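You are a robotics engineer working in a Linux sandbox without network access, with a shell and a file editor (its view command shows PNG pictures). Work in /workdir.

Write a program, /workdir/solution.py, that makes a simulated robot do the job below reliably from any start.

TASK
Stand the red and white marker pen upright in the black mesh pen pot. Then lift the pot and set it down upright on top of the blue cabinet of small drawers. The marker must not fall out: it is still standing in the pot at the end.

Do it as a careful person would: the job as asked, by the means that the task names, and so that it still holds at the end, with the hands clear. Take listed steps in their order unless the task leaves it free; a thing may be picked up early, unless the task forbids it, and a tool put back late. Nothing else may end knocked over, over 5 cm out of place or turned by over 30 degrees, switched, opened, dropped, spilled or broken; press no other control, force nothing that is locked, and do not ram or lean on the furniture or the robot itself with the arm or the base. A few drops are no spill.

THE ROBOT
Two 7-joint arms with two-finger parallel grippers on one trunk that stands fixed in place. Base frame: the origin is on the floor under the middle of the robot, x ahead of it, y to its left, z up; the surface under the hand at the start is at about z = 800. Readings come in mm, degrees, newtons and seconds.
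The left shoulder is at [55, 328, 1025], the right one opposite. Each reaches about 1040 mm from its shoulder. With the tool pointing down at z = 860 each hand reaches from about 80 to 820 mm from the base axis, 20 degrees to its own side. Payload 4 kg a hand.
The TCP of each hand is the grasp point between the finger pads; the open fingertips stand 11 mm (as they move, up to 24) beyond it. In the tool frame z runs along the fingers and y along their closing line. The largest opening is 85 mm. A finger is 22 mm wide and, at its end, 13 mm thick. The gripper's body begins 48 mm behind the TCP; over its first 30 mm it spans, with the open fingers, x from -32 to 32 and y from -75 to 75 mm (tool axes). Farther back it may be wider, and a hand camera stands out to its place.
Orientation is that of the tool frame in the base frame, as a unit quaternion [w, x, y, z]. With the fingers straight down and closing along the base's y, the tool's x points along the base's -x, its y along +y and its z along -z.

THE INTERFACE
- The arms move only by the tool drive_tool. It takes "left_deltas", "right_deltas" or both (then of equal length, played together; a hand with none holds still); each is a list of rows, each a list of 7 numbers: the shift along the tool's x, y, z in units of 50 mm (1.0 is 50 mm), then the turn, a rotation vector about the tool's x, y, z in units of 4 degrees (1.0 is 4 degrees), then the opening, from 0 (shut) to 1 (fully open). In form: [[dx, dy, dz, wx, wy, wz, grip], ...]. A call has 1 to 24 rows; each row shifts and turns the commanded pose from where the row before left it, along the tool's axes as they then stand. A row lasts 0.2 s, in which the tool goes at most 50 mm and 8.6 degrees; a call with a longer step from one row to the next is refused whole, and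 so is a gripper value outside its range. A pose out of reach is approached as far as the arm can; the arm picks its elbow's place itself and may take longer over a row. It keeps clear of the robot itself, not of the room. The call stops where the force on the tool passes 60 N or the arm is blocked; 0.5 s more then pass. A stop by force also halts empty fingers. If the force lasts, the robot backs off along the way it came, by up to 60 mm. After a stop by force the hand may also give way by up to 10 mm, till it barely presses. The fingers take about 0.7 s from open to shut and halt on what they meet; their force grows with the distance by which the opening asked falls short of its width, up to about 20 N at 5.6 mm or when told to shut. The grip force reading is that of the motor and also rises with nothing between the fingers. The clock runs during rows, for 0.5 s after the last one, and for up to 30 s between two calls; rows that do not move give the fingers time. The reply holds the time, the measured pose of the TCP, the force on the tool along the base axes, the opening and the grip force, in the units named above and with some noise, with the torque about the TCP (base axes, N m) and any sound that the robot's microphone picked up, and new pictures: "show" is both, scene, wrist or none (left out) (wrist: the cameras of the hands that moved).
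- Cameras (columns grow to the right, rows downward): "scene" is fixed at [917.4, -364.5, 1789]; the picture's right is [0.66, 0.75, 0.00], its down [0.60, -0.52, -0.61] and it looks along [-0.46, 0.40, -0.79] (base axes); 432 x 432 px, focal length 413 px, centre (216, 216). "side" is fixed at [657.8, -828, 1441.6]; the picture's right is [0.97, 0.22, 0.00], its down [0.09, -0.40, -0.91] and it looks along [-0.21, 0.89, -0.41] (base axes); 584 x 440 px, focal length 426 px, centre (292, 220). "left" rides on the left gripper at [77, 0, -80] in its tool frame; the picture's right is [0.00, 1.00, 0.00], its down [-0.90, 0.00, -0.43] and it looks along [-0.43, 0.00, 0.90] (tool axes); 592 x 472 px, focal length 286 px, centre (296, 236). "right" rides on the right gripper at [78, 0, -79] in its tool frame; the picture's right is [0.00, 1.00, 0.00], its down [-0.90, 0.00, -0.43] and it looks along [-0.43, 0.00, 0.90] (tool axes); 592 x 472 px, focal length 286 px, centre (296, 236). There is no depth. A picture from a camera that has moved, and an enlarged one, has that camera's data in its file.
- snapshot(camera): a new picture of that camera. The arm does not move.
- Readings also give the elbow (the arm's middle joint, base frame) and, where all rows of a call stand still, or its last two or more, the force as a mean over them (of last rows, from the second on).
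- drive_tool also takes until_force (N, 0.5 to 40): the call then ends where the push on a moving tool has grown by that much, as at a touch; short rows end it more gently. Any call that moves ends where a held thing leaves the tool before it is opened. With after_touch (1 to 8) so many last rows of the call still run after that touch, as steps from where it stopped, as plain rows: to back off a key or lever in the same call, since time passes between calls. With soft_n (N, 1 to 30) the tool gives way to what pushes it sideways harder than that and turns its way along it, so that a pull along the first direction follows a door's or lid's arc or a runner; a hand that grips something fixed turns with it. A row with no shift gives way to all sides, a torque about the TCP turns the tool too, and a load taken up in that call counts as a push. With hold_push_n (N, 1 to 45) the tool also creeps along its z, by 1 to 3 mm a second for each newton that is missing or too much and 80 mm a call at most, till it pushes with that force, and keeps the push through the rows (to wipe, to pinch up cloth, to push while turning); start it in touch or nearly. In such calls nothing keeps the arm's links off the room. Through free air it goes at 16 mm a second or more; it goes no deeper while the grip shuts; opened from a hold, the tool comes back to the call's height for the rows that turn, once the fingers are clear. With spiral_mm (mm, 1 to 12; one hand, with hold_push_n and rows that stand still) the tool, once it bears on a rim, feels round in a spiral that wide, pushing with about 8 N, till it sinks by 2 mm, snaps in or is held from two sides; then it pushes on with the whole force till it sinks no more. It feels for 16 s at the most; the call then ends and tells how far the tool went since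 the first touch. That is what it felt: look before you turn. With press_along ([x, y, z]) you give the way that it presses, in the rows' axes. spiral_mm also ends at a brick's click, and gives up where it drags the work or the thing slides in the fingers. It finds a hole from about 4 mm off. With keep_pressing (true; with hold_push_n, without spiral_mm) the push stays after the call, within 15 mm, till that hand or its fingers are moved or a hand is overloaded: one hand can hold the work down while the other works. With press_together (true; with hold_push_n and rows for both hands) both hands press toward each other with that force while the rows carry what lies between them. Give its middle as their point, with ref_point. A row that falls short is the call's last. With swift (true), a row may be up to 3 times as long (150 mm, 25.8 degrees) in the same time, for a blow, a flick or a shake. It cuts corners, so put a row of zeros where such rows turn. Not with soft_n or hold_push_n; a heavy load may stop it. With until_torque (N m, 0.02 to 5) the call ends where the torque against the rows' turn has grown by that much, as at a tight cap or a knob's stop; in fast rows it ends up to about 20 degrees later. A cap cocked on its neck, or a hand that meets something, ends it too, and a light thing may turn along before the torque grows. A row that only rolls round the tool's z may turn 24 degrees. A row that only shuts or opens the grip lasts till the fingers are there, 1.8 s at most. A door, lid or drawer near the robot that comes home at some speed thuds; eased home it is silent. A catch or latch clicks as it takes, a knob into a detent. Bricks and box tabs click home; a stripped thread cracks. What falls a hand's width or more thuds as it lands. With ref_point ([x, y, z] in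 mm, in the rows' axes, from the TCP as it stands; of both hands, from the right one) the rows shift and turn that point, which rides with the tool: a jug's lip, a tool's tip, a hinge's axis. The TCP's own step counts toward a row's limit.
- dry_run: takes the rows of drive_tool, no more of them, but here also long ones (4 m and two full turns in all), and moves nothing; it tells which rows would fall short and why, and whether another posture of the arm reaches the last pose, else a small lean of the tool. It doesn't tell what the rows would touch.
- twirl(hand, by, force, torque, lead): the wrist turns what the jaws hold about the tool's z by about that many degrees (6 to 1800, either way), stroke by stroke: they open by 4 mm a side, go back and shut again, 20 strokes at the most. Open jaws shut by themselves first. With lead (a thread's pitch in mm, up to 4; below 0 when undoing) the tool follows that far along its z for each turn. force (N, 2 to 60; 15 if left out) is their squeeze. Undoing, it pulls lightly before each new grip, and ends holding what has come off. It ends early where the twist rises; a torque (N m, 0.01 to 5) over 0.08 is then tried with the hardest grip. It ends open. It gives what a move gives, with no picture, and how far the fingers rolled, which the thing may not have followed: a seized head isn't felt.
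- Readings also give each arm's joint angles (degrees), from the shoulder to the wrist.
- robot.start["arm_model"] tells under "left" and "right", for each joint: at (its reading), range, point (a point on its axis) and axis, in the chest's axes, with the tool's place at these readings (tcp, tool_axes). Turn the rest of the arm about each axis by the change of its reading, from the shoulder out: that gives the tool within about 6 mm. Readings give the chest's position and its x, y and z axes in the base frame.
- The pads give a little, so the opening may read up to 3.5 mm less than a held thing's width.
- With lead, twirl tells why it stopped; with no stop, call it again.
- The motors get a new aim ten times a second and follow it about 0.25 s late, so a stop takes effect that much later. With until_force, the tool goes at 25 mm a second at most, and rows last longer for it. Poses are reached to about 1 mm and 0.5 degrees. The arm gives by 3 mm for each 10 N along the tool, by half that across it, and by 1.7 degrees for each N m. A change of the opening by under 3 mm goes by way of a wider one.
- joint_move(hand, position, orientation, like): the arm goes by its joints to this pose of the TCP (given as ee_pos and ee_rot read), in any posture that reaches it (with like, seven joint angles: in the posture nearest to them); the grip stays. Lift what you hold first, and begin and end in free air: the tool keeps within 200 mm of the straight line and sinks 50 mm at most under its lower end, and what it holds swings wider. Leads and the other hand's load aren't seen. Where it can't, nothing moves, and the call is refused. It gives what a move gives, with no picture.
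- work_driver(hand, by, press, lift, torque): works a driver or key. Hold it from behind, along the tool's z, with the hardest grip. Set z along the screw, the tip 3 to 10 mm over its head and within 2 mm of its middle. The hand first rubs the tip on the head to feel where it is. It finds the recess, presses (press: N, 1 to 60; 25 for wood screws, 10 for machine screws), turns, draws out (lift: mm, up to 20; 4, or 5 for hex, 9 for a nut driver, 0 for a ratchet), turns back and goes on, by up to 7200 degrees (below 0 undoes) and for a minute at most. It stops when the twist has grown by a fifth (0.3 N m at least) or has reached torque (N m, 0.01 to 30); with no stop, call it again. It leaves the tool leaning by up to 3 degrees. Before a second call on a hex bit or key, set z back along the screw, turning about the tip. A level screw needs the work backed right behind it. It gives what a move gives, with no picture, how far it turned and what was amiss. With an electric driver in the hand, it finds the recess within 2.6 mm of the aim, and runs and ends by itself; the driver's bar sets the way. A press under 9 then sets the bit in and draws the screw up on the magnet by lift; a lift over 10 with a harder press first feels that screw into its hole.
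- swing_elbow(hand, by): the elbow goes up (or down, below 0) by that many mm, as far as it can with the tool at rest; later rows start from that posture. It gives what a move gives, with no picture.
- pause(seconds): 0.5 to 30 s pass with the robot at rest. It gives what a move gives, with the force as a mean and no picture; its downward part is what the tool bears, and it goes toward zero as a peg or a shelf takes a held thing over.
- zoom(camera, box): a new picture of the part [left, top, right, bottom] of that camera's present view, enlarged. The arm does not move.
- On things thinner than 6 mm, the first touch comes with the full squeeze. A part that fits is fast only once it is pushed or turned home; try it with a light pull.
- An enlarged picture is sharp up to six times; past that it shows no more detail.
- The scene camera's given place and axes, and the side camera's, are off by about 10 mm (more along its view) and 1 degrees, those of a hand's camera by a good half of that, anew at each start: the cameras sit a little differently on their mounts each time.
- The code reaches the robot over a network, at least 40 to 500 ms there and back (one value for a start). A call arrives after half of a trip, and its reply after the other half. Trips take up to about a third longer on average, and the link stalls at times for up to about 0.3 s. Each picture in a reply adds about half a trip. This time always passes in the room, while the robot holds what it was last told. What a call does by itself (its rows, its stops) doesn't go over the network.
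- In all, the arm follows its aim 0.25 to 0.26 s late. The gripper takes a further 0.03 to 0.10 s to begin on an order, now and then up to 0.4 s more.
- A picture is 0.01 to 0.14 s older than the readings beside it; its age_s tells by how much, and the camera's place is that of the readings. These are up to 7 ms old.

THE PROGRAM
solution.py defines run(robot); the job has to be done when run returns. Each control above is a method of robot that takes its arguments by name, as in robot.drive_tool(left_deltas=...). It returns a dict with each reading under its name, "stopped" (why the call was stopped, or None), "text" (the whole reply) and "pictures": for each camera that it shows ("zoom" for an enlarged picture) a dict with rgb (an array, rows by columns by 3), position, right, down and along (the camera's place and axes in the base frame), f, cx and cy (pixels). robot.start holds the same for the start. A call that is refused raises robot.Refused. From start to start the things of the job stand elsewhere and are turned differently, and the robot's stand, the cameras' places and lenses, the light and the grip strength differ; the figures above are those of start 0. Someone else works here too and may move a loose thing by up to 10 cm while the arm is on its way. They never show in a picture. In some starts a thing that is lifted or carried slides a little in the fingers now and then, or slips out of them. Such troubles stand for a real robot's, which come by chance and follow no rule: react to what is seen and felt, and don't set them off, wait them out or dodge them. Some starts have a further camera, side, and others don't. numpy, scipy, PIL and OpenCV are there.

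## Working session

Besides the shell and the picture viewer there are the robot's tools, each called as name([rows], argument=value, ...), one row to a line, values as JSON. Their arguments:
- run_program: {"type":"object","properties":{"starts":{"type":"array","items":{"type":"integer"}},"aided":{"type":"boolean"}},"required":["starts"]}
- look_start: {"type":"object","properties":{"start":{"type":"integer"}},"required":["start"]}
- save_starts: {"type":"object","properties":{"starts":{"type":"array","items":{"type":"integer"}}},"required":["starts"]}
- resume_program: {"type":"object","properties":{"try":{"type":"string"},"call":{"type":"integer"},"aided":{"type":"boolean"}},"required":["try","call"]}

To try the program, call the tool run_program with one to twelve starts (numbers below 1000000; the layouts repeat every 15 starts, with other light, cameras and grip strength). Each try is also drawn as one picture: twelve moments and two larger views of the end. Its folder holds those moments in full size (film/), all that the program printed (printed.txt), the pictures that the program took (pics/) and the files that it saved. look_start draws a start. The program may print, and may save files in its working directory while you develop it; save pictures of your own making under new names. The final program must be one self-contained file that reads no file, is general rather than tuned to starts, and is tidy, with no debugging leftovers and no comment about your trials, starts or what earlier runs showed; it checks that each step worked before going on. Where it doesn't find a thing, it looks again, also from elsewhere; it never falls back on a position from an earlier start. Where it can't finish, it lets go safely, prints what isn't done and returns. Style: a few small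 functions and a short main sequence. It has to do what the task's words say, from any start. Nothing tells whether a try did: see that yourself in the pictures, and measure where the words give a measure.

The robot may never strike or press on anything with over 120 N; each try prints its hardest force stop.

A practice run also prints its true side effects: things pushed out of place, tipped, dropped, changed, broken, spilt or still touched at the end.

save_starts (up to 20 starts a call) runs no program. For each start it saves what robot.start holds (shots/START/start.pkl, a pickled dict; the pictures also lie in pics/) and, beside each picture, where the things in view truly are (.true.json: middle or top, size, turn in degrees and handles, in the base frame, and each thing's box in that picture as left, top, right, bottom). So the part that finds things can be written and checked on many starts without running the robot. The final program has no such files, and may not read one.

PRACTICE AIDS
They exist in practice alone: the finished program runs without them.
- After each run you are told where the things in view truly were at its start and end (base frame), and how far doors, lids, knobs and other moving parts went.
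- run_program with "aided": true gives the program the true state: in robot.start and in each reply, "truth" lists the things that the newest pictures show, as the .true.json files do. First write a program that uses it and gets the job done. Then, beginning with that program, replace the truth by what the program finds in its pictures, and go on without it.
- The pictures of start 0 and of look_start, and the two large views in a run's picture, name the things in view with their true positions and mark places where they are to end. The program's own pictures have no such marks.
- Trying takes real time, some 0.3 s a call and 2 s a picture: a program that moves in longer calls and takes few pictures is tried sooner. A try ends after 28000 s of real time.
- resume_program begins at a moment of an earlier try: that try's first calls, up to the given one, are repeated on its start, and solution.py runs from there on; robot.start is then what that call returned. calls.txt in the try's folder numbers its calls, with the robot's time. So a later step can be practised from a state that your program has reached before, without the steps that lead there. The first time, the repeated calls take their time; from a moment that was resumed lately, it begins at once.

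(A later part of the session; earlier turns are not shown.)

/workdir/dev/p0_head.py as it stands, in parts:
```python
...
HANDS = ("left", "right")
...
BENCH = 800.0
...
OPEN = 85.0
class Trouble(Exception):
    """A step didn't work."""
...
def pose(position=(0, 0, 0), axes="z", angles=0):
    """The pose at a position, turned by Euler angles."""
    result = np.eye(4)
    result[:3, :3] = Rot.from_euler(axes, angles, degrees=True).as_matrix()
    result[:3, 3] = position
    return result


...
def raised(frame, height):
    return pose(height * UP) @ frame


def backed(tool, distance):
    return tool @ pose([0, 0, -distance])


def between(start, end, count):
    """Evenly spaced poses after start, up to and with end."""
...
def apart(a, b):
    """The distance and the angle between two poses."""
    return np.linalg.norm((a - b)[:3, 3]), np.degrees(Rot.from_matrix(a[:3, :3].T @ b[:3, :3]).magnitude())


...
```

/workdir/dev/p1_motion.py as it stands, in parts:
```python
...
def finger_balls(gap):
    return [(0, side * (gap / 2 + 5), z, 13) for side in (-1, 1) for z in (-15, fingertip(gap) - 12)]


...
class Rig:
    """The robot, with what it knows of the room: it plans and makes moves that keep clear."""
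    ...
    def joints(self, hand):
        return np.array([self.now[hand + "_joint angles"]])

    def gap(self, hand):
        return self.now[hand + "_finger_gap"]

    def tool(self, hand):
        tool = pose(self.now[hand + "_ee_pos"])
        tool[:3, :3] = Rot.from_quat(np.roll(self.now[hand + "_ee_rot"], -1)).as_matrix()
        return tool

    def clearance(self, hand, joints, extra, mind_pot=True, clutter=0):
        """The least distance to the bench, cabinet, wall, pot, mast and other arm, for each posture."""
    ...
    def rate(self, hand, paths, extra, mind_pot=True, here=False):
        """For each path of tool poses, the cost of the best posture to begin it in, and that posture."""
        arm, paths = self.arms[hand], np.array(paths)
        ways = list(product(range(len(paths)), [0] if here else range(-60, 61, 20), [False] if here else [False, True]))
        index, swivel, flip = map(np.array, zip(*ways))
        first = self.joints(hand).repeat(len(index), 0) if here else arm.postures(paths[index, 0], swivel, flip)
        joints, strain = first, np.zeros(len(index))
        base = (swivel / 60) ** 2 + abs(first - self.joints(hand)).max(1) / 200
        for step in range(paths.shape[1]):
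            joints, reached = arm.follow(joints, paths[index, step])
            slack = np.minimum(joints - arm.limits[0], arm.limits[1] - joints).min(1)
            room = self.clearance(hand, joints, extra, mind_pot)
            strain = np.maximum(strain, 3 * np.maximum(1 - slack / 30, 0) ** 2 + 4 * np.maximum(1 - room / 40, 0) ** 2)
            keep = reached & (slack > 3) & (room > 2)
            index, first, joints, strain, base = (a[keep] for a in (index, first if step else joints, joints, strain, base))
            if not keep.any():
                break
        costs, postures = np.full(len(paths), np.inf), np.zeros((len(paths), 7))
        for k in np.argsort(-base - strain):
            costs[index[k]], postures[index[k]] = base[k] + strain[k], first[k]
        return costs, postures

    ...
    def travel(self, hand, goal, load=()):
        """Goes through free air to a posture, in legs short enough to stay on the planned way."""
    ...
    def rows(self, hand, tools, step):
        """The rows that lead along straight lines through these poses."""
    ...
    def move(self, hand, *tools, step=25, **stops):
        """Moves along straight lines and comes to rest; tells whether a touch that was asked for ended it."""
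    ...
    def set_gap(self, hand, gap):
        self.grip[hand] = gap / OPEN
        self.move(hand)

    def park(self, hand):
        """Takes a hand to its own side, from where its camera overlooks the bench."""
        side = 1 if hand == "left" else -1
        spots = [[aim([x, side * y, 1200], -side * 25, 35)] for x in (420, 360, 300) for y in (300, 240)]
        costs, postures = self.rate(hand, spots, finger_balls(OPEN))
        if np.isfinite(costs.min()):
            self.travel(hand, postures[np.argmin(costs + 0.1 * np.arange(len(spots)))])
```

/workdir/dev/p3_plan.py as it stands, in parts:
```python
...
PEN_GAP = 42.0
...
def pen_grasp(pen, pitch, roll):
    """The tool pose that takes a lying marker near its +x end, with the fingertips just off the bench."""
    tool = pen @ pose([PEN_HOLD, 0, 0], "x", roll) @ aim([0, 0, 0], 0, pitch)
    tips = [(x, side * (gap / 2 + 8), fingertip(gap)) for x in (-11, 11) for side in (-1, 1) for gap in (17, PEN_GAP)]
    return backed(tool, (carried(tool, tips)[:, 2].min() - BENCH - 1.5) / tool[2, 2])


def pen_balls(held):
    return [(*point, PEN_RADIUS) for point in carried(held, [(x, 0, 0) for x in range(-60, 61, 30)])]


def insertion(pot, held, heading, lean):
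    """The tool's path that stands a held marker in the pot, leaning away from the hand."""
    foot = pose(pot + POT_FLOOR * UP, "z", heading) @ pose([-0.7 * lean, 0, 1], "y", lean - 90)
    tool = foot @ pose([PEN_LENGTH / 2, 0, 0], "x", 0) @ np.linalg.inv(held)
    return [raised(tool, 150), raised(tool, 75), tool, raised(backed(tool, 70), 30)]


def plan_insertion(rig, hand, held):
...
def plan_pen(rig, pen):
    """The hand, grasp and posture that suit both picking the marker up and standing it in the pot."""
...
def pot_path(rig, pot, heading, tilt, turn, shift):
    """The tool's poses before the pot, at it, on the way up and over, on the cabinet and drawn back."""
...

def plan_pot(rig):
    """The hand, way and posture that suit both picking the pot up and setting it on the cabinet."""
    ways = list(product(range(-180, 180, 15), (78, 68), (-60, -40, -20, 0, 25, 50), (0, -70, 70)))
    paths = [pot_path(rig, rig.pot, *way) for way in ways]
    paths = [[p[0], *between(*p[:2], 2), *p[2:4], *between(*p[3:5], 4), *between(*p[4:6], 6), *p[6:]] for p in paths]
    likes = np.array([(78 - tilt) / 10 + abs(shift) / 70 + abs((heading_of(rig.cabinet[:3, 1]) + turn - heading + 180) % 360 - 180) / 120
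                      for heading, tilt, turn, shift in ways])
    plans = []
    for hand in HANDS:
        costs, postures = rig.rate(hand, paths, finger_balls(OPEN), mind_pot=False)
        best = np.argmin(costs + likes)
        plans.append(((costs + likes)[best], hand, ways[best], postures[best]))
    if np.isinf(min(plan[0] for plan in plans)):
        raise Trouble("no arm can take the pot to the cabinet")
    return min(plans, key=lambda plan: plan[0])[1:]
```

```bash
cd /workdir; python3 - <<'E'
s=open('dev/p1_motion.py').read()
s=s[:s.index('    def park(self, hand):')]+'''    def park(self, hand):
        """Draws an arm back to its own side, from where its camera overlooks the bench."""
        postures = np.array([[swing, -15, 0, 100, -20, 65, 35] for swing in (-10, 5, 20, 35)], float)
        room = self.clearance(hand, postures, finger_balls(OPEN))
        goal = postures[np.argmax(np.minimum(room, 60))]
        if room.max() > 20 and abs(goal - self.joints(hand)).max() > 20:
            self.travel(hand, goal)

'''
s=s.replace("base = (swivel / 60) ** 2 + abs(first - self.joints(hand)).max(1) / 200","base = (swivel / 60) ** 2 + abs(first - self.joints(hand)).max(1) / 200 + (first[:, 4] / 150) ** 2")
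s=s.replace("""            strain = np.maximum(strain, 3 * np.maximum(1 - slack / 30, 0) ** 2 + 4 * np.maximum(1 - room / 40, 0) ** 2)
""","""            tight = np.maximum(1 - np.array([slack / 30, joints[:, 3] / 60, room / 40]), 0)
            strain = np.maximum(strain, [3, 3, 4] @ tight ** 2)
""")
open('dev/p1_motion.py','w').write(s)
s=open('dev/p3_plan.py').read()
s=s[:s.index('def plan_pot(rig):')]+'''def plan_pot(rig):
    """The hand, way and posture that suit both picking the pot up and setting it on the cabinet."""
    plans = [(np.inf,)]
    for rank, (tilt, shift) in enumerate([(78, 0), (68, 0), (78, -70), (78, 70), (68, -120), (68, 120)]):
        ways = list(product(range(-180, 180, 15), [tilt], (-60, -40, -20, 0, 25, 50), [shift]))
        paths = [pot_path(rig, rig.pot, *way) for way in ways]
        swings = np.array([apart(path[1], path[-1])[1] for path in paths])
        paths = [[p[0], *between(*p[:2], 2), *p[2:4], *between(*p[3:5], 4), *between(*p[4:6], 6), *p[6:]] for p in paths]
        for hand in HANDS:
            costs, postures = rig.rate(hand, paths, finger_balls(OPEN), mind_pot=False)
            best = np.argmin(costs + swings / 120)
            plans.append((costs[best] + swings[best] / 120 + rank / 2, hand, ways[best], postures[best]))
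        best = min(plans, key=lambda plan: plan[0])
        if best[0] < 2.5 + rank / 2:
            break
    if np.isinf(best[0]):
        raise Trouble("no arm can take the pot to the cabinet")
    return best[1:]

'''
open('dev/p3_plan.py','w').write(s)
E
cat > dev/aided_main.py <<'E'

def truth(rig, name):
    return next(t for t in rig.now["truth"] if t["name"] == name)

def true_pen(rig):
    t = truth(rig, "marker pen")
    return pose(t["centre"], "z", t["yaw"])

def true_pot(rig):
    return np.array([*truth(rig, "pen pot")["centre"][:2], BENCH])

def shot(rig, hand):
    rig.now = rig.robot.drive_tool(**{hand + "_deltas": [[0.0] * 6 + [rig.grip[hand]]]}, show="wrist")

def pen_step(rig):
    pen = true_pen(rig); rig.pot = true_pot(rig)
    hand, (pitch, end, roll), q = plan_pen(rig, pen)
    print("PLAN pen", hand, pitch, end, roll, q.round())
    rig.set_gap(hand, OPEN)
    rig.travel(hand, q); shot(rig, hand)
    grasp = pen_grasp(true_pen(rig) @ pose(angles=end), pitch, roll)
    rig.grip[hand] = PEN_GAP / OPEN
    rig.move(hand, backed(grasp, 50)); shot(rig, hand)
    pen = true_pen(rig) @ pose(angles=end)
    grasp = pen_grasp(pen, pitch, roll)
    rig.move(hand, backed(grasp, 15))
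    rig.move(hand, grasp, step=4, until_force=5)
    rig.set_gap(hand, 0); shot(rig, hand)
    held = np.linalg.inv(rig.tool(hand)) @ pen
    rig.move(hand, backed(grasp, 110)); shot(rig, hand)
    if rig.gap(hand) < 10: raise Trouble("no pen")
    held = np.linalg.inv(pen_grasp(pen, pitch, 0)) @ pen
    rig.pot = true_pot(rig)
    cost, way, q = plan_insertion(rig, hand, held)
    print("PLAN ins", way, q.round())
    rig.travel(hand, q, pen_balls(held)); shot(rig, hand)
    if rig.gap(hand) < 10: raise Trouble("no pen")
    rig.robot.snapshot(camera="scene")
    rig.pot = true_pot(rig)
    path = insertion(rig.pot, held, *way)
    rig.move(hand, path[0], raised(path[2], 15)); shot(rig, hand)
    rig.move(hand, raised(path[2], -6), step=1.5, until_force=3)
    rig.set_gap(hand, 35)
    rig.move(hand, path[3]); shot(rig, hand)
    rig.set_gap(hand, OPEN)
    return hand

def pot_step(rig):
    rig.pot = true_pot(rig)
    hand, way, q = plan_pot(rig)
    print("PLAN pot", hand, way, q.round())
    rig.set_gap(hand, OPEN)
    rig.travel(hand, q); shot(rig, hand)
    rig.pot = true_pot(rig)
    path = pot_path(rig, rig.pot, *way)
    print(rig.robot.dry_run(**{hand + "_deltas": rig.rows(hand, path, 4000)[:24]})["text"])
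    rig.move(hand, backed(path[1], 60)); shot(rig, hand)
    rig.pot = true_pot(rig)
    path = pot_path(rig, rig.pot, *way)
    rig.move(hand, backed(path[1], 40))
    rig.move(hand, path[1], step=8); shot(rig, hand)
    rig.set_gap(hand, 0); shot(rig, hand)
    rig.move(hand, *path[2:4], step=12); shot(rig, hand)
    rig.move(hand, path[4]); rig.move(hand, path[5]); shot(rig, hand)
    rig.move(hand, raised(path[6], 25), step=10)
    rig.move(hand, raised(path[6], -10), step=1.5, until_force=4)
    rig.set_gap(hand, OPEN); shot(rig, hand)
    rig.move(hand, backed(rig.tool(hand), 90), step=12); shot(rig, hand)
    rig.pot = None
    return hand

def run(robot):
    rig = Rig(robot)
    c = truth(rig, "small parts cabinet top")
    rig.cabinet = pose([*c["top"][:2], BENCH], "z", c["yaw"]); rig.pot = true_pot(rig)
    for hand in HANDS:
        rig.park(hand); shot(rig, hand)
    for step in (pen_step, pot_step):
        for attempt in range(3):
            try:
                rig.park(step(rig)); break
            except Trouble as e:
                print("TROUBLE", e)
                for hand in HANDS:
                    rig.now = robot.pause(seconds=1)
                    rig.set_gap(hand, OPEN)
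                    if rig.tool(hand)[2, 3] < 1000: rig.move(hand, backed(rig.tool(hand), 80))
                    rig.park(hand); shot(rig, hand)
E
cat > dev/debug.py <<'E'


# ---- development logging (not part of the final program)
import pickle as _pickle, builtins as _b
_log = []
def print(*a):
    _log.append(" ".join(str(x) for x in a))
    if not _log[-1].startswith("#"): _b.print(*a)
class _Spy:
    def __init__(s, robot):
        s._r = robot; s.start = robot.start; s.Refused = robot.Refused; s.calls = [("start", {}, robot.start)]
    def __getattr__(s, name):
        def f(**k):
            try: r = getattr(s._r, name)(**k)
            except s.Refused as e:
                print("REFUSED", name, e, k if name == "joint_move" else ""); raise
            s.calls.append((name, k, r))
            h = k.get("hand") or ("left" if "left_deltas" in k else "right" if "right_deltas" in k else None)
            line = f"# {len(s.calls)-1} {name} {h or k.get('camera','')}"
            if h and h + "_ee_pos" in r:
                line += f" t={r['time']} p={r[h+'_ee_pos']} gap={r[h+'_finger_gap']} F={r[h+'_ft_force']} q={np.round(r[h+'_joint angles']).astype(int).tolist()}"
            if r.get("stopped"): line += f" STOP {r['stopped']}"
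            extra = [l for l in r["text"].split("\n") if not l.startswith(("time", "left", "right", "chest"))]
            if extra and name not in ("zoom", "snapshot"): line += f" {extra}"
            for t in r.get("truth", []):
                if t["name"] in ("marker pen", "pen pot"): line += f" | {t['name'][-3:]} {t['centre']} y{t['yaw']} t{t['tilt']}"
            print(line)
            return r
        return f
_run = run
def run(robot):
    spy = _Spy(robot)
    try: _run(spy)
    finally:
        open("log.txt", "w").write("\n".join(_log) + "\n")
        _pickle.dump(spy.calls, open("calls.pkl", "wb"))
E
cat dev/p0_head.py dev/p1_motion.py dev/p3_plan.py dev/aided_main.py dev/debug.py > solution.py
```

```text
(no output)
```

run_program(starts=[1,2], aided=true)

```text
start 1: the program ran to its end; ended at 119 s after 56 calls; force stops 0; side effects: none; picture: runs/006_start1/film.png
truly, at the start (base frame, mm): marker pen middle [639.0, -98.0, 809.0], turned 116.0 degrees; pen pot middle [451.0, 147.0, 849.0], turned -139.0 degrees; small parts cabinet top top [819.0, 324.0, 1100.0], turned -45.0 degrees
truly, at the end (base frame, mm): marker pen middle [801.0, 314.0, 1170.0], turned -152.0 degrees; pen pot middle [815.0, 320.0, 1149.0], turned -49.0 degrees; small parts cabinet top top [819.0, 324.0, 1100.0], turned -45.0 degrees; top left small parts cabinet drawer middle [712.0, 423.0, 1048.0], slid to 0.0 (shut 0.0, open 125.0); second left small parts cabinet drawer middle [712.0, 423.0, 975.0], slid to 0.0 (shut 0.0, open 125.0); top second small parts cabinet drawer middle [781.0, 355.0, 1048.0], slid to 0.0 (shut 0.0, open 125.0); second second small parts cabinet drawer middle [781.0, 355.0, 975.0], slid to 0.0 (shut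 0.0, open 125.0); third left small parts cabinet drawer middle [712.0, 423.0, 902.0], slid to 0.0 (shut 0.0, open 125.0); top third small parts cabinet drawer middle [850.0, 286.0, 1048.0], slid to 0.0 (shut 0.0, open 125.0)
truly, parts that move: top left small parts cabinet drawer slides from 0 (shut) to 125 (open) mm: 0 at the start, 0 to 0 on the way, 0 at the end; second left small parts cabinet drawer slides from 0 (shut) to 125 (open) mm: 0 at the start, 0 to 0 on the way, 0 at the end; top second small parts cabinet drawer slides from 0 (shut) to 125 (open) mm: 0 at the start, 0 to 0 on the way, 0 at the end; second second small parts cabinet drawer slides from 0 (shut) to 125 (open) mm: 0 at the start, 0 to 0 on the way, 0 at the end; third left small parts cabinet drawer slides from 0 (shut) to 125 (open) mm: 0 at the start, 0 to 0 on the way, 0 at the end; top third small parts cabinet drawer slides from 0 (shut) to 125 (open) mm: 0 at the start, 0 to 0 on the way, 0 at the end; third third small parts cabinet drawer slides from 0 (shut) to 125 (open) mm: 0 at the start, 0 to 0 on the way, 0 at the end; third right small parts cabinet drawer slides from 0 (shut) to 125 (open) mm: 0 at the start, 0 to 0 on the way, 0 at the end
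PLAN pen right -15 0 0 [36. 50. -0. 51. 15. 82. 77.]
PLAN ins (120, 12) [ 11.  46. -27.  68. -46.  75. 104.]
PLAN pot left (-105, 78, -60, 0) [-36.  62. -23.  85. -39.  90. 142.]
every row is in reach

start 2: the program ran to its end; ended at 131 s after 61 calls; force stops 0; side effects: none; picture: runs/006_start2/film.png
truly, at the start (base frame, mm): marker pen middle [610.0, -196.0, 809.0], turned 133.0 degrees; pen pot middle [579.0, -45.0, 849.0], turned 132.0 degrees; small parts cabinet top top [819.0, 253.0, 1100.0], turned -45.0 degrees; top left small parts cabinet drawer middle [712.0, 352.0, 1048.0], slid to 0.0 (shut 0.0, open 125.0); second left small parts cabinet drawer middle [712.0, 352.0, 975.0], slid to 0.0 (shut 0.0, open 125.0); third left small parts cabinet drawer middle [712.0, 352.0, 902.0], slid to 0.0 (shut 0.0, open 125.0); top second small parts cabinet drawer middle [781.0, 284.0, 1048.0], slid to 0.0 (shut 0.0, open 125.0); second second small parts cabinet drawer middle [781.0, 284.0, 975.0], slid to 0.0 (shut 0.0, open 125.0)
truly, at the end (base frame, mm): marker pen middle [811.0, 265.0, 1170.0], turned 106.0 degrees; pen pot middle [816.0, 249.0, 1149.0], turned 138.0 degrees; small parts cabinet top top [819.0, 253.0, 1100.0], turned -45.0 degrees; top left small parts cabinet drawer middle [712.0, 352.0, 1048.0], slid to 0.0 (shut 0.0, open 125.0); second left small parts cabinet drawer middle [712.0, 352.0, 975.0], slid to 0.0 (shut 0.0, open 125.0); top second small parts cabinet drawer middle [781.0, 284.0, 1048.0], slid to 0.0 (shut 0.0, open 125.0); third left small parts cabinet drawer middle [712.0, 352.0, 902.0], slid to 0.0 (shut 0.0, open 125.0); second second small parts cabinet drawer middle [781.0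, 284.0, 975.0], slid to 0.0 (shut 0.0, open 125.0)
truly, parts that move: top left small parts cabinet drawer slides from 0 (shut) to 125 (open) mm: 0 at the start, 0 to 0 on the way, 0 at the end; second left small parts cabinet drawer slides from 0 (shut) to 125 (open) mm: 0 at the start, 0 to 0 on the way, 0 at the end; third left small parts cabinet drawer slides from 0 (shut) to 125 (open) mm: 0 at the start, 0 to 0 on the way, 0 at the end; top second small parts cabinet drawer slides from 0 (shut) to 125 (open) mm: 0 at the start, 0 to 0 on the way, 0 at the end; second second small parts cabinet drawer slides from 0 (shut) to 125 (open) mm: 0 at the start, 0 to 0 on the way, 0 at the end; top drawer unit drawer slides from 0 (shut) to 455 (open) mm: 0 at the start, 0 to 0 on the way, 0 at the end; bottom third small parts cabinet drawer slides from 0 (shut) to 125 (open) mm: 0 at the start, 0 to 0 on the way, 0 at the end; third third small parts cabinet drawer slides from 0 (shut) to 125 (open) mm: 0 at the start, 0 to 0 on the way, 0 at the end
PLAN pen right -15 0 0 [29. 33.  0. 85. 17. 60. 96.]
PLAN ins (105, 12) [ -9.  47. -26.  65. -44.  81. 106.]
PLAN pot left (0, 78, -40, 0) [ 73.  50.   0. 122. -75. -76.   9.]
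every row is in reach
```

```bash
cd /workdir; cut -c1-260 runs/006_start2/log.txt | grep -v joint_move
```

```text
# 5 drive_tool left t=14.0 p=[428.7, 296.9, 1208.2] gap=85.3 F=[-0.2, 0.5, -0.2] q=[-10, -15, 1, 100, -20, 65, 35] | pen [610.0, -196.0, 809.0] y133.0 t0 | pot [579.0, -45.0, 849.0] y132.0 t0
# 10 drive_tool right t=28.2 p=[429.4, -296.1, 1207.8] gap=85.2 F=[-0.2, -0.8, 1.2] q=[-9, -15, 0, 100, -19, 65, 34] | pen [610.0, -196.0, 809.0] y133.0 t0 | pot [579.0, -45.0, 849.0] y132.0 t0
PLAN pen right -15 0 0 [29. 33.  0. 85. 17. 60. 96.]
# 11 drive_tool right t=32.6 p=[429.4, -296.1, 1207.8] gap=85.2 F=[-0.4, 0.2, 0.7] q=[-9, -15, 0, 100, -19, 65, 34] | pen [610.0, -196.0, 809.0] y133.0 t0 | pot [579.0, -45.0, 849.0] y132.0 t0
# 14 drive_tool right t=38.4 p=[556.8, -139.0, 933.1] gap=85.2 F=[0.2, 0.9, -0.1] q=[29, 33, -1, 85, 17, 60, 95] | pen [610.0, -196.0, 809.0] y133.0 t0 | pot [579.0, -45.0, 849.0] y132.0 t0
# 15 drive_tool right t=40.2 p=[566.2, -149.1, 873.9] gap=42.2 F=[0.4, 0.0, 0.9] q=[28, 38, 0, 88, 19, 52, 94] | pen [605.0, -146.0, 809.0] y127.0 t0 | pot [579.0, -45.0, 849.0] y132.0 t0
# 16 drive_tool right t=41.1 p=[566.3, -149.1, 874.2] gap=42.2 F=[-0.1, -0.3, 0.1] q=[28, 38, 0, 88, 19, 52, 94] | pen [605.0, -146.0, 809.0] y127.0 t0 | pot [579.0, -45.0, 849.0] y132.0 t0
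# 17 drive_tool right t=43.0 p=[572.8, -102.4, 841.9] gap=42.2 F=[-0.2, 0.6, 0.3] q=[33, 44, 1, 82, 18, 54, 85] | pen [605.0, -146.0, 809.0] y127.0 t0 | pot [578.0, -24.0, 849.0] y133.0 t0
# 18 drive_tool right t=45.0 p=[575.7, -106.5, 831.2] gap=42.2 F=[-0.1, -1.4, 1.4] q=[32, 45, 1, 82, 18, 52, 85] STOP stopped in row 5 (right hand): the force on the tool changed by as much as was asked; the commanded pose now lies on the row's line, as far al
# 19 drive_tool right t=46.5 p=[575.6, -106.1, 831.1] gap=20.4 F=[-0.6, 1.3, 1.9] q=[32, 45, 1, 82, 18, 52, 85] | pen [605.0, -146.0, 809.0] y126.0 t0 | pot [577.0, -24.0, 849.0] y133.0 t0
# 20 drive_tool right t=47.5 p=[575.5, -106.1, 831.3] gap=20.4 F=[-0.8, 0.0, 1.5] q=[32, 45, 1, 82, 18, 52, 85] | pen [605.0, -146.0, 809.0] y126.0 t0 | pot [577.0, -24.0, 849.0] y133.0 t0
# 21 drive_tool right t=49.7 p=[559.8, -83.3, 933.1] gap=20.4 F=[0.3, 0.4, -0.7] q=[34, 38, -1, 75, 17, 67, 86] | pen [589.0, -123.0, 911.0] y126.0 t0 | pot [577.0, -24.0, 849.0] y133.0 t0
# 22 drive_tool right t=50.6 p=[560.1, -84.2, 933.2] gap=20.4 F=[-0.8, -0.6, -1.2] q=[34, 38, -1, 75, 17, 67, 86] | pen [590.0, -124.0, 911.0] y126.0 t0 | pot [577.0, -24.0, 849.0] y133.0 t0
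PLAN ins (105, 12) [ -9.  47. -26.  65. -44.  81. 106.]
# 25 drive_tool right t=56.9 p=[577.2, -25.8, 1076.7] gap=20.4 F=[0.3, -0.3, -0.2] q=[-9, 48, -27, 65, -44, 81, 105] | pen [574.0, -15.0, 1024.0] y103.0 t78 | pot [577.0, -24.0, 849.0] y133.0 t0
# 26 snapshot scene | pen [574.0, -15.0, 1024.0] y103.0 t78 | pot [577.0, -24.0, 849.0] y133.0 t0
# 27 drive_tool right t=59.8 p=[576.5, -25.4, 941.4] gap=20.4 F=[-0.4, 0.2, 0.4] q=[-9, 57, -26, 73, -44, 70, 119] | pen [574.0, -14.0, 888.0] y102.0 t78 | pot [577.0, -24.0, 849.0] y133.0 t0
# 28 drive_tool right t=60.7 p=[576.5, -25.3, 941.5] gap=20.4 F=[-0.5, 0.0, 0.3] q=[-9, 57, -26, 73, -44, 70, 119] | pen [574.0, -14.0, 888.0] y102.0 t78 | pot [577.0, -24.0, 849.0] y133.0 t0
# 29 drive_tool right t=64.5 p=[579.5, -25.6, 924.5] gap=20.4 F=[-0.3, 0.2, 0.9] q=[-9, 59, -26, 72, -43, 70, 120] STOP stopped in row 15 (right hand): the force on the tool changed by as much as was asked; the commanded pose now lies on the row's line, as far
# 30 drive_tool right t=65.9 p=[578.4, -26.1, 924.4] gap=35.0 F=[0.0, 0.6, -0.9] q=[-9, 59, -26, 72, -43, 70, 120] | pen [575.0, -6.0, 870.0] y101.0 t71 | pot [577.0, -24.0, 849.0] y133.0 t0
# 31 drive_tool right t=67.8 p=[593.5, -85.4, 988.7] gap=35.0 F=[-1.0, 0.4, 0.6] q=[-14, 55, -26, 67, -41, 80, 115] | pen [575.0, -6.0, 870.0] y101.0 t71 | pot [577.0, -24.0, 849.0] y133.0 t0
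# 32 drive_tool right t=68.7 p=[593.4, -85.3, 988.5] gap=35.0 F=[-0.9, 0.1, 0.0] q=[-14, 55, -26, 67, -41, 80, 115] | pen [575.0, -6.0, 870.0] y101.0 t71 | pot [577.0, -24.0, 849.0] y133.0 t0
# 33 drive_tool right t=70.3 p=[593.5, -85.3, 988.6] gap=84.8 F=[0.5, -0.2, 0.3] q=[-14, 55, -26, 67, -41, 80, 115] | pen [575.0, -6.0, 870.0] y101.0 t71 | pot [577.0, -24.0, 849.0] y133.0 t0
PLAN pot left (0, 78, -40, 0) [ 73.  50.   0. 122. -75. -76.   9.]
# 36 drive_tool left t=79.3 p=[428.7, 296.8, 1208.2] gap=85.3 F=[0.3, 0.1, 1.4] q=[-9, -15, 1, 100, -20, 65, 35] | pen [575.0, -6.0, 870.0] y101.0 t71 | pot [577.0, -24.0, 849.0] y133.0 t0
# 40 drive_tool left t=90.0 p=[467.5, -24.1, 922.3] gap=85.3 F=[-0.9, 0.5, -0.2] q=[74, 50, 1, 122, -75, -75, 8] | pen [575.0, -6.0, 870.0] y101.0 t71 | pot [577.0, -24.0, 849.0] y133.0 t0
# 41 dry_run left ['every row is in reach'] | pen [575.0, -6.0, 870.0] y101.0 t71 | pot [577.0, -24.0, 849.0] y133.0 t0
every row is in reach
# 42 drive_tool left t=92.0 p=[516.5, -24.2, 887.9] gap=85.3 F=[-0.9, 0.1, -1.0] q=[69, 55, 4, 118, -68, -72, 6] | pen [575.0, -6.0, 870.0] y101.0 t71 | pot [577.0, -24.0, 849.0] y133.0 t0
# 43 drive_tool left t=93.0 p=[516.5, -24.2, 888.1] gap=85.3 F=[-0.5, 0.3, -0.8] q=[69, 55, 4, 118, -68, -72, 6] | pen [575.0, -6.0, 870.0] y101.0 t71 | pot [577.0, -24.0, 849.0] y133.0 t0
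# 44 drive_tool left t=94.4 p=[534.5, -23.6, 882.4] gap=85.3 F=[-0.3, -0.9, 0.0] q=[67, 56, 5, 116, -66, -71, 6] | pen [575.0, -6.0, 870.0] y101.0 t71 | pot [577.0, -24.0, 849.0] y133.0 t0
# 45 drive_tool left t=96.7 p=[575.8, -23.3, 873.3] gap=85.3 F=[-0.7, -0.1, 1.2] q=[63, 58, 7, 112, -62, -68, 6] | pen [575.0, -6.0, 870.0] y101.0 t71 | pot [577.0, -24.0, 849.0] y133.0 t0
# 46 drive_tool left t=97.6 p=[575.8, -23.1, 873.5] gap=85.3 F=[0.6, -0.7, -0.3] q=[64, 58, 6, 112, -63, -68, 7] | pen [575.0, -6.0, 870.0] y101.0 t71 | pot [577.0, -24.0, 849.0] y133.0 t0
# 47 drive_tool left t=99.2 p=[575.6, -23.7, 873.4] gap=77.5 F=[-0.3, -0.1, -0.4] q=[64, 58, 6, 112, -63, -68, 7] | pen [575.0, -6.0, 870.0] y101.0 t71 | pot [578.0, -23.0, 849.0] y133.0 t0
# 48 drive_tool left t=100.2 p=[575.6, -23.7, 873.4] gap=77.5 F=[-0.4, 0.5, -0.3] q=[64, 58, 6, 112, -63, -68, 7] | pen [575.0, -6.0, 870.0] y101.0 t71 | pot [578.0, -23.0, 849.0] y133.0 t0
# 49 drive_tool left t=102.4 p=[576.8, -23.8, 924.8] gap=77.5 F=[-0.1, 0.7, -1.5] q=[64, 51, 7, 114, -63, -66, 12] | pen [576.0, -7.0, 921.0] y101.0 t70 | pot [579.0, -24.0, 900.0] y133.0 t0
# 50 drive_tool left t=103.3 p=[576.8, -23.8, 924.7] gap=77.5 F=[0.1, 0.0, -1.2] q=[64, 51, 7, 114, -63, -66, 12] | pen [576.0, -7.0, 921.0] y101.0 t70 | pot [579.0, -24.0, 900.0] y133.0 t0
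# 51 drive_tool left t=106.9 p=[573.1, -25.4, 1218.6] gap=77.5 F=[-0.2, 0.1, -1.7] q=[65, 18, 7, 99, -89, -55, 66] | pen [572.0, -8.0, 1215.0] y101.0 t71 | pot [575.0, -25.0, 1194.0] y133.0 t0
# 52 drive_tool left t=111.0 p=[814.4, 250.1, 1220.9] gap=77.5 F=[0.1, 0.1, -2.0] q=[24, 25, 16, 89, -54, -15, 43] | pen [812.0, 267.0, 1218.0] y107.0 t70 | pot [817.0, 250.0, 1197.0] y138.0 t0
# 53 drive_tool left t=112.0 p=[814.3, 250.0, 1221.1] gap=77.5 F=[0.3, 0.7, -0.6] q=[24, 25, 16, 89, -54, -15, 43] | pen [812.0, 267.0, 1218.0] y107.0 t70 | pot [817.0, 250.0, 1197.0] y138.0 t0
# 54 drive_tool left t=113.8 p=[814.6, 249.1, 1200.2] gap=77.5 F=[-0.7, 0.7, -1.6] q=[22, 26, 13, 91, -49, -18, 39] | pen [812.0, 266.0, 1197.0] y105.0 t70 | pot [817.0, 249.0, 1176.0] y138.0 t0
# 55 drive_tool left t=118.7 p=[813.3, 248.3, 1173.4] gap=77.5 F=[0.2, -0.5, 0.4] q=[19, 27, 9, 94, -43, -23, 33] STOP stopped in row 21 (left hand): the force on the tool changed by as much as was asked; the commanded pose now lies on the row's line, as far a
# 56 drive_tool left t=120.0 p=[813.3, 248.4, 1173.3] gap=85.3 F=[0.3, 0.3, 0.3] q=[19, 27, 9, 94, -43, -23, 33] | pen [811.0, 265.0, 1170.0] y106.0 t70 | pot [816.0, 249.0, 1149.0] y138.0 t0
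# 57 drive_tool left t=121.0 p=[813.3, 248.4, 1173.4] gap=85.3 F=[-0.7, -0.3, -0.2] q=[19, 27, 9, 94, -43, -23, 33] | pen [811.0, 265.0, 1170.0] y106.0 t70 | pot [816.0, 249.0, 1149.0] y138.0 t0
# 58 drive_tool left t=123.8 p=[726.3, 241.6, 1191.8] gap=85.3 F=[-0.1, 0.6, 0.9] q=[25, 16, 10, 107, -47, -27, 36] | pen [811.0, 265.0, 1170.0] y106.0 t70 | pot [816.0, 249.0, 1149.0] y138.0 t0
# 59 drive_tool left t=124.7 p=[726.3, 241.6, 1191.6] gap=85.3 F=[0.3, 0.2, 0.1] q=[25, 16, 10, 107, -47, -27, 36] | pen [811.0, 265.0, 1170.0] y106.0 t70 | pot [816.0, 249.0, 1149.0] y138.0 t0
```

View /workdir/runs/006_start2/film.png

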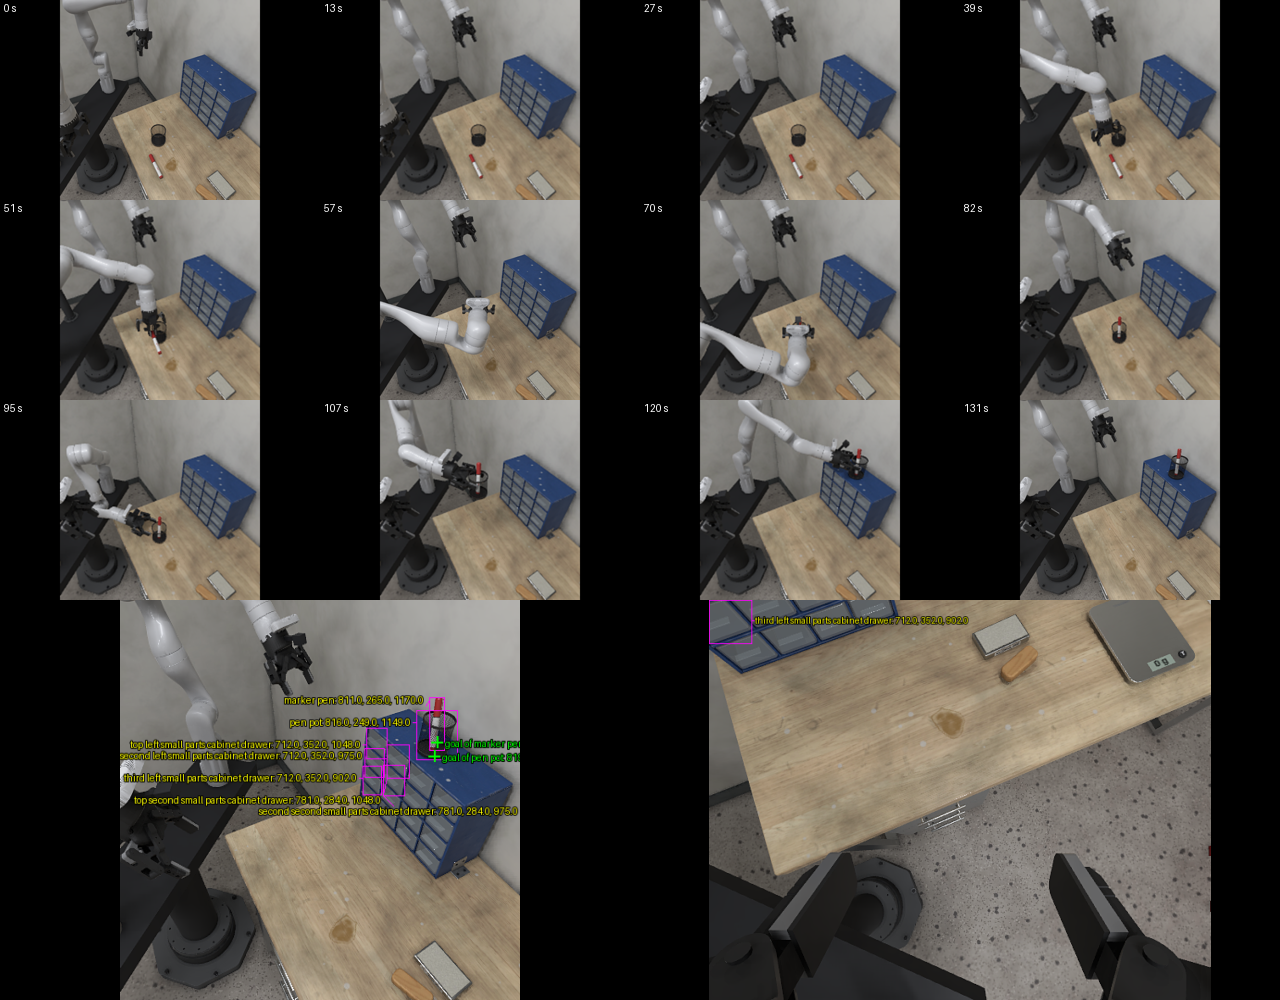

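```bash
cd /workdir; cut -c1-330 runs/006_start1/log.txt | grep STOP; python3 - <<'E'
s=open('dev/aided_main.py').read()
s=s.replace("""    rig.move(hand, backed(grasp, 50)); shot(rig, hand)
""","""    rig.move(hand, backed(grasp, 50)); shot(rig, hand)
    if apart(pen, true_pen(rig))[0] > 8: raise Trouble("pen moved")
""")
s=s.replace("""    rig.move(hand, backed(path[1], 60)); shot(rig, hand)
""","""    rig.move(hand, backed(path[1], 60)); shot(rig, hand)
    if np.linalg.norm(rig.pot - true_pot(rig)) > 8: raise Trouble("pot moved")
""")
s=s.replace("""    print(rig.robot.dry_run(**{hand + "_deltas": rig.rows(hand, path, 4000)[:24]})["text"])
""","")
s=s.replace("range(3)","range(4)")
open('dev/aided_main.py','w').write(s)
E
cat dev/p0_head.py dev/p1_motion.py dev/p3_plan.py dev/aided_main.py dev/debug.py > solution.py
cat > dev/events.py <<'E'
"""print changes of the things relative to the hand / bench for runs"""
import sys,pickle,numpy as np,glob,re
from scipy.spatial.transform import Rotation as Rot
def pose(r,h):
    w,x,y,z=r[h+'_ee_rot']; return np.array(r[h+'_ee_pos'],float), Rot.from_quat([x,y,z,w]).as_matrix()
for d in sorted(sum((glob.glob('runs/'+a+'*') for a in sys.argv[1:]),[])):
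    calls=pickle.load(open(d+'/calls.pkl','rb')); print('=====',d,len(calls))
    last={}; prev=None
    for i,(n,k,r) in enumerate(calls):
        if r.get('stopped') and 'as much as was asked' not in r['stopped']: print(i,n,'STOP',r['stopped'][:200])
        for l in r['text'].split('\n'):
            if re.search('heard|sound|thud|micro',l): print(i,l)
        if 'left_ee_pos' not in r or 'truth' not in r: continue
        for t in r['truth']:
            if t['name'] not in('marker pen','pen pot'): continue
            c=np.array(t['centre']); 
            st={'w':(c,t['yaw'],t['tilt'])}
            for h in('left','right'):
                p,R=pose(r,h); st[h]=R.T@(c-p); st[h+'g']=r[h+'_finger_gap']
            o=last.get(t['name']); last[t['name']]=st
            if o is None: continue
            moved=np.linalg.norm(o['w'][0]-c)>2.5
            rel={h:np.linalg.norm(st[h]-o[h]) for h in('left','right')}; h=min(rel,key=lambda h:np.linalg.norm(st[h]))
            if moved and rel[h]>2.5:
                print(i,n,t['name'],o['w'],'->',st['w'],h,'inhand',o[h].round(),'->',st[h].round(),'gap',o[h+'g'],st[h+'g'])
E
```

```text
# 25 drive_tool right t=53.6 p=[452.4, 144.8, 925.3] gap=19.9 F=[-0.4, -0.3, -0.2] q=[10, 58, -28, 76, -45, 64, 120] STOP stopped in row 14 (right hand): the force on the tool changed by as much as was asked; the commanded pose now lies on the row's line, as far along as the tool got ["stopped in row 14 (right hand): the force o
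# 50 drive_tool left t=106.0 p=[814.4, 320.1, 1174.6] gap=79.6 F=[0.1, -0.6, 0.6] q=[-17, 28, -13, 92, -127, 24, 140] STOP stopped in row 21 (left hand): the force on the tool changed by as much as was asked; the commanded pose now lies on the row's line, as far along as the tool got ["stopped in row 21 (left hand): the force on
```

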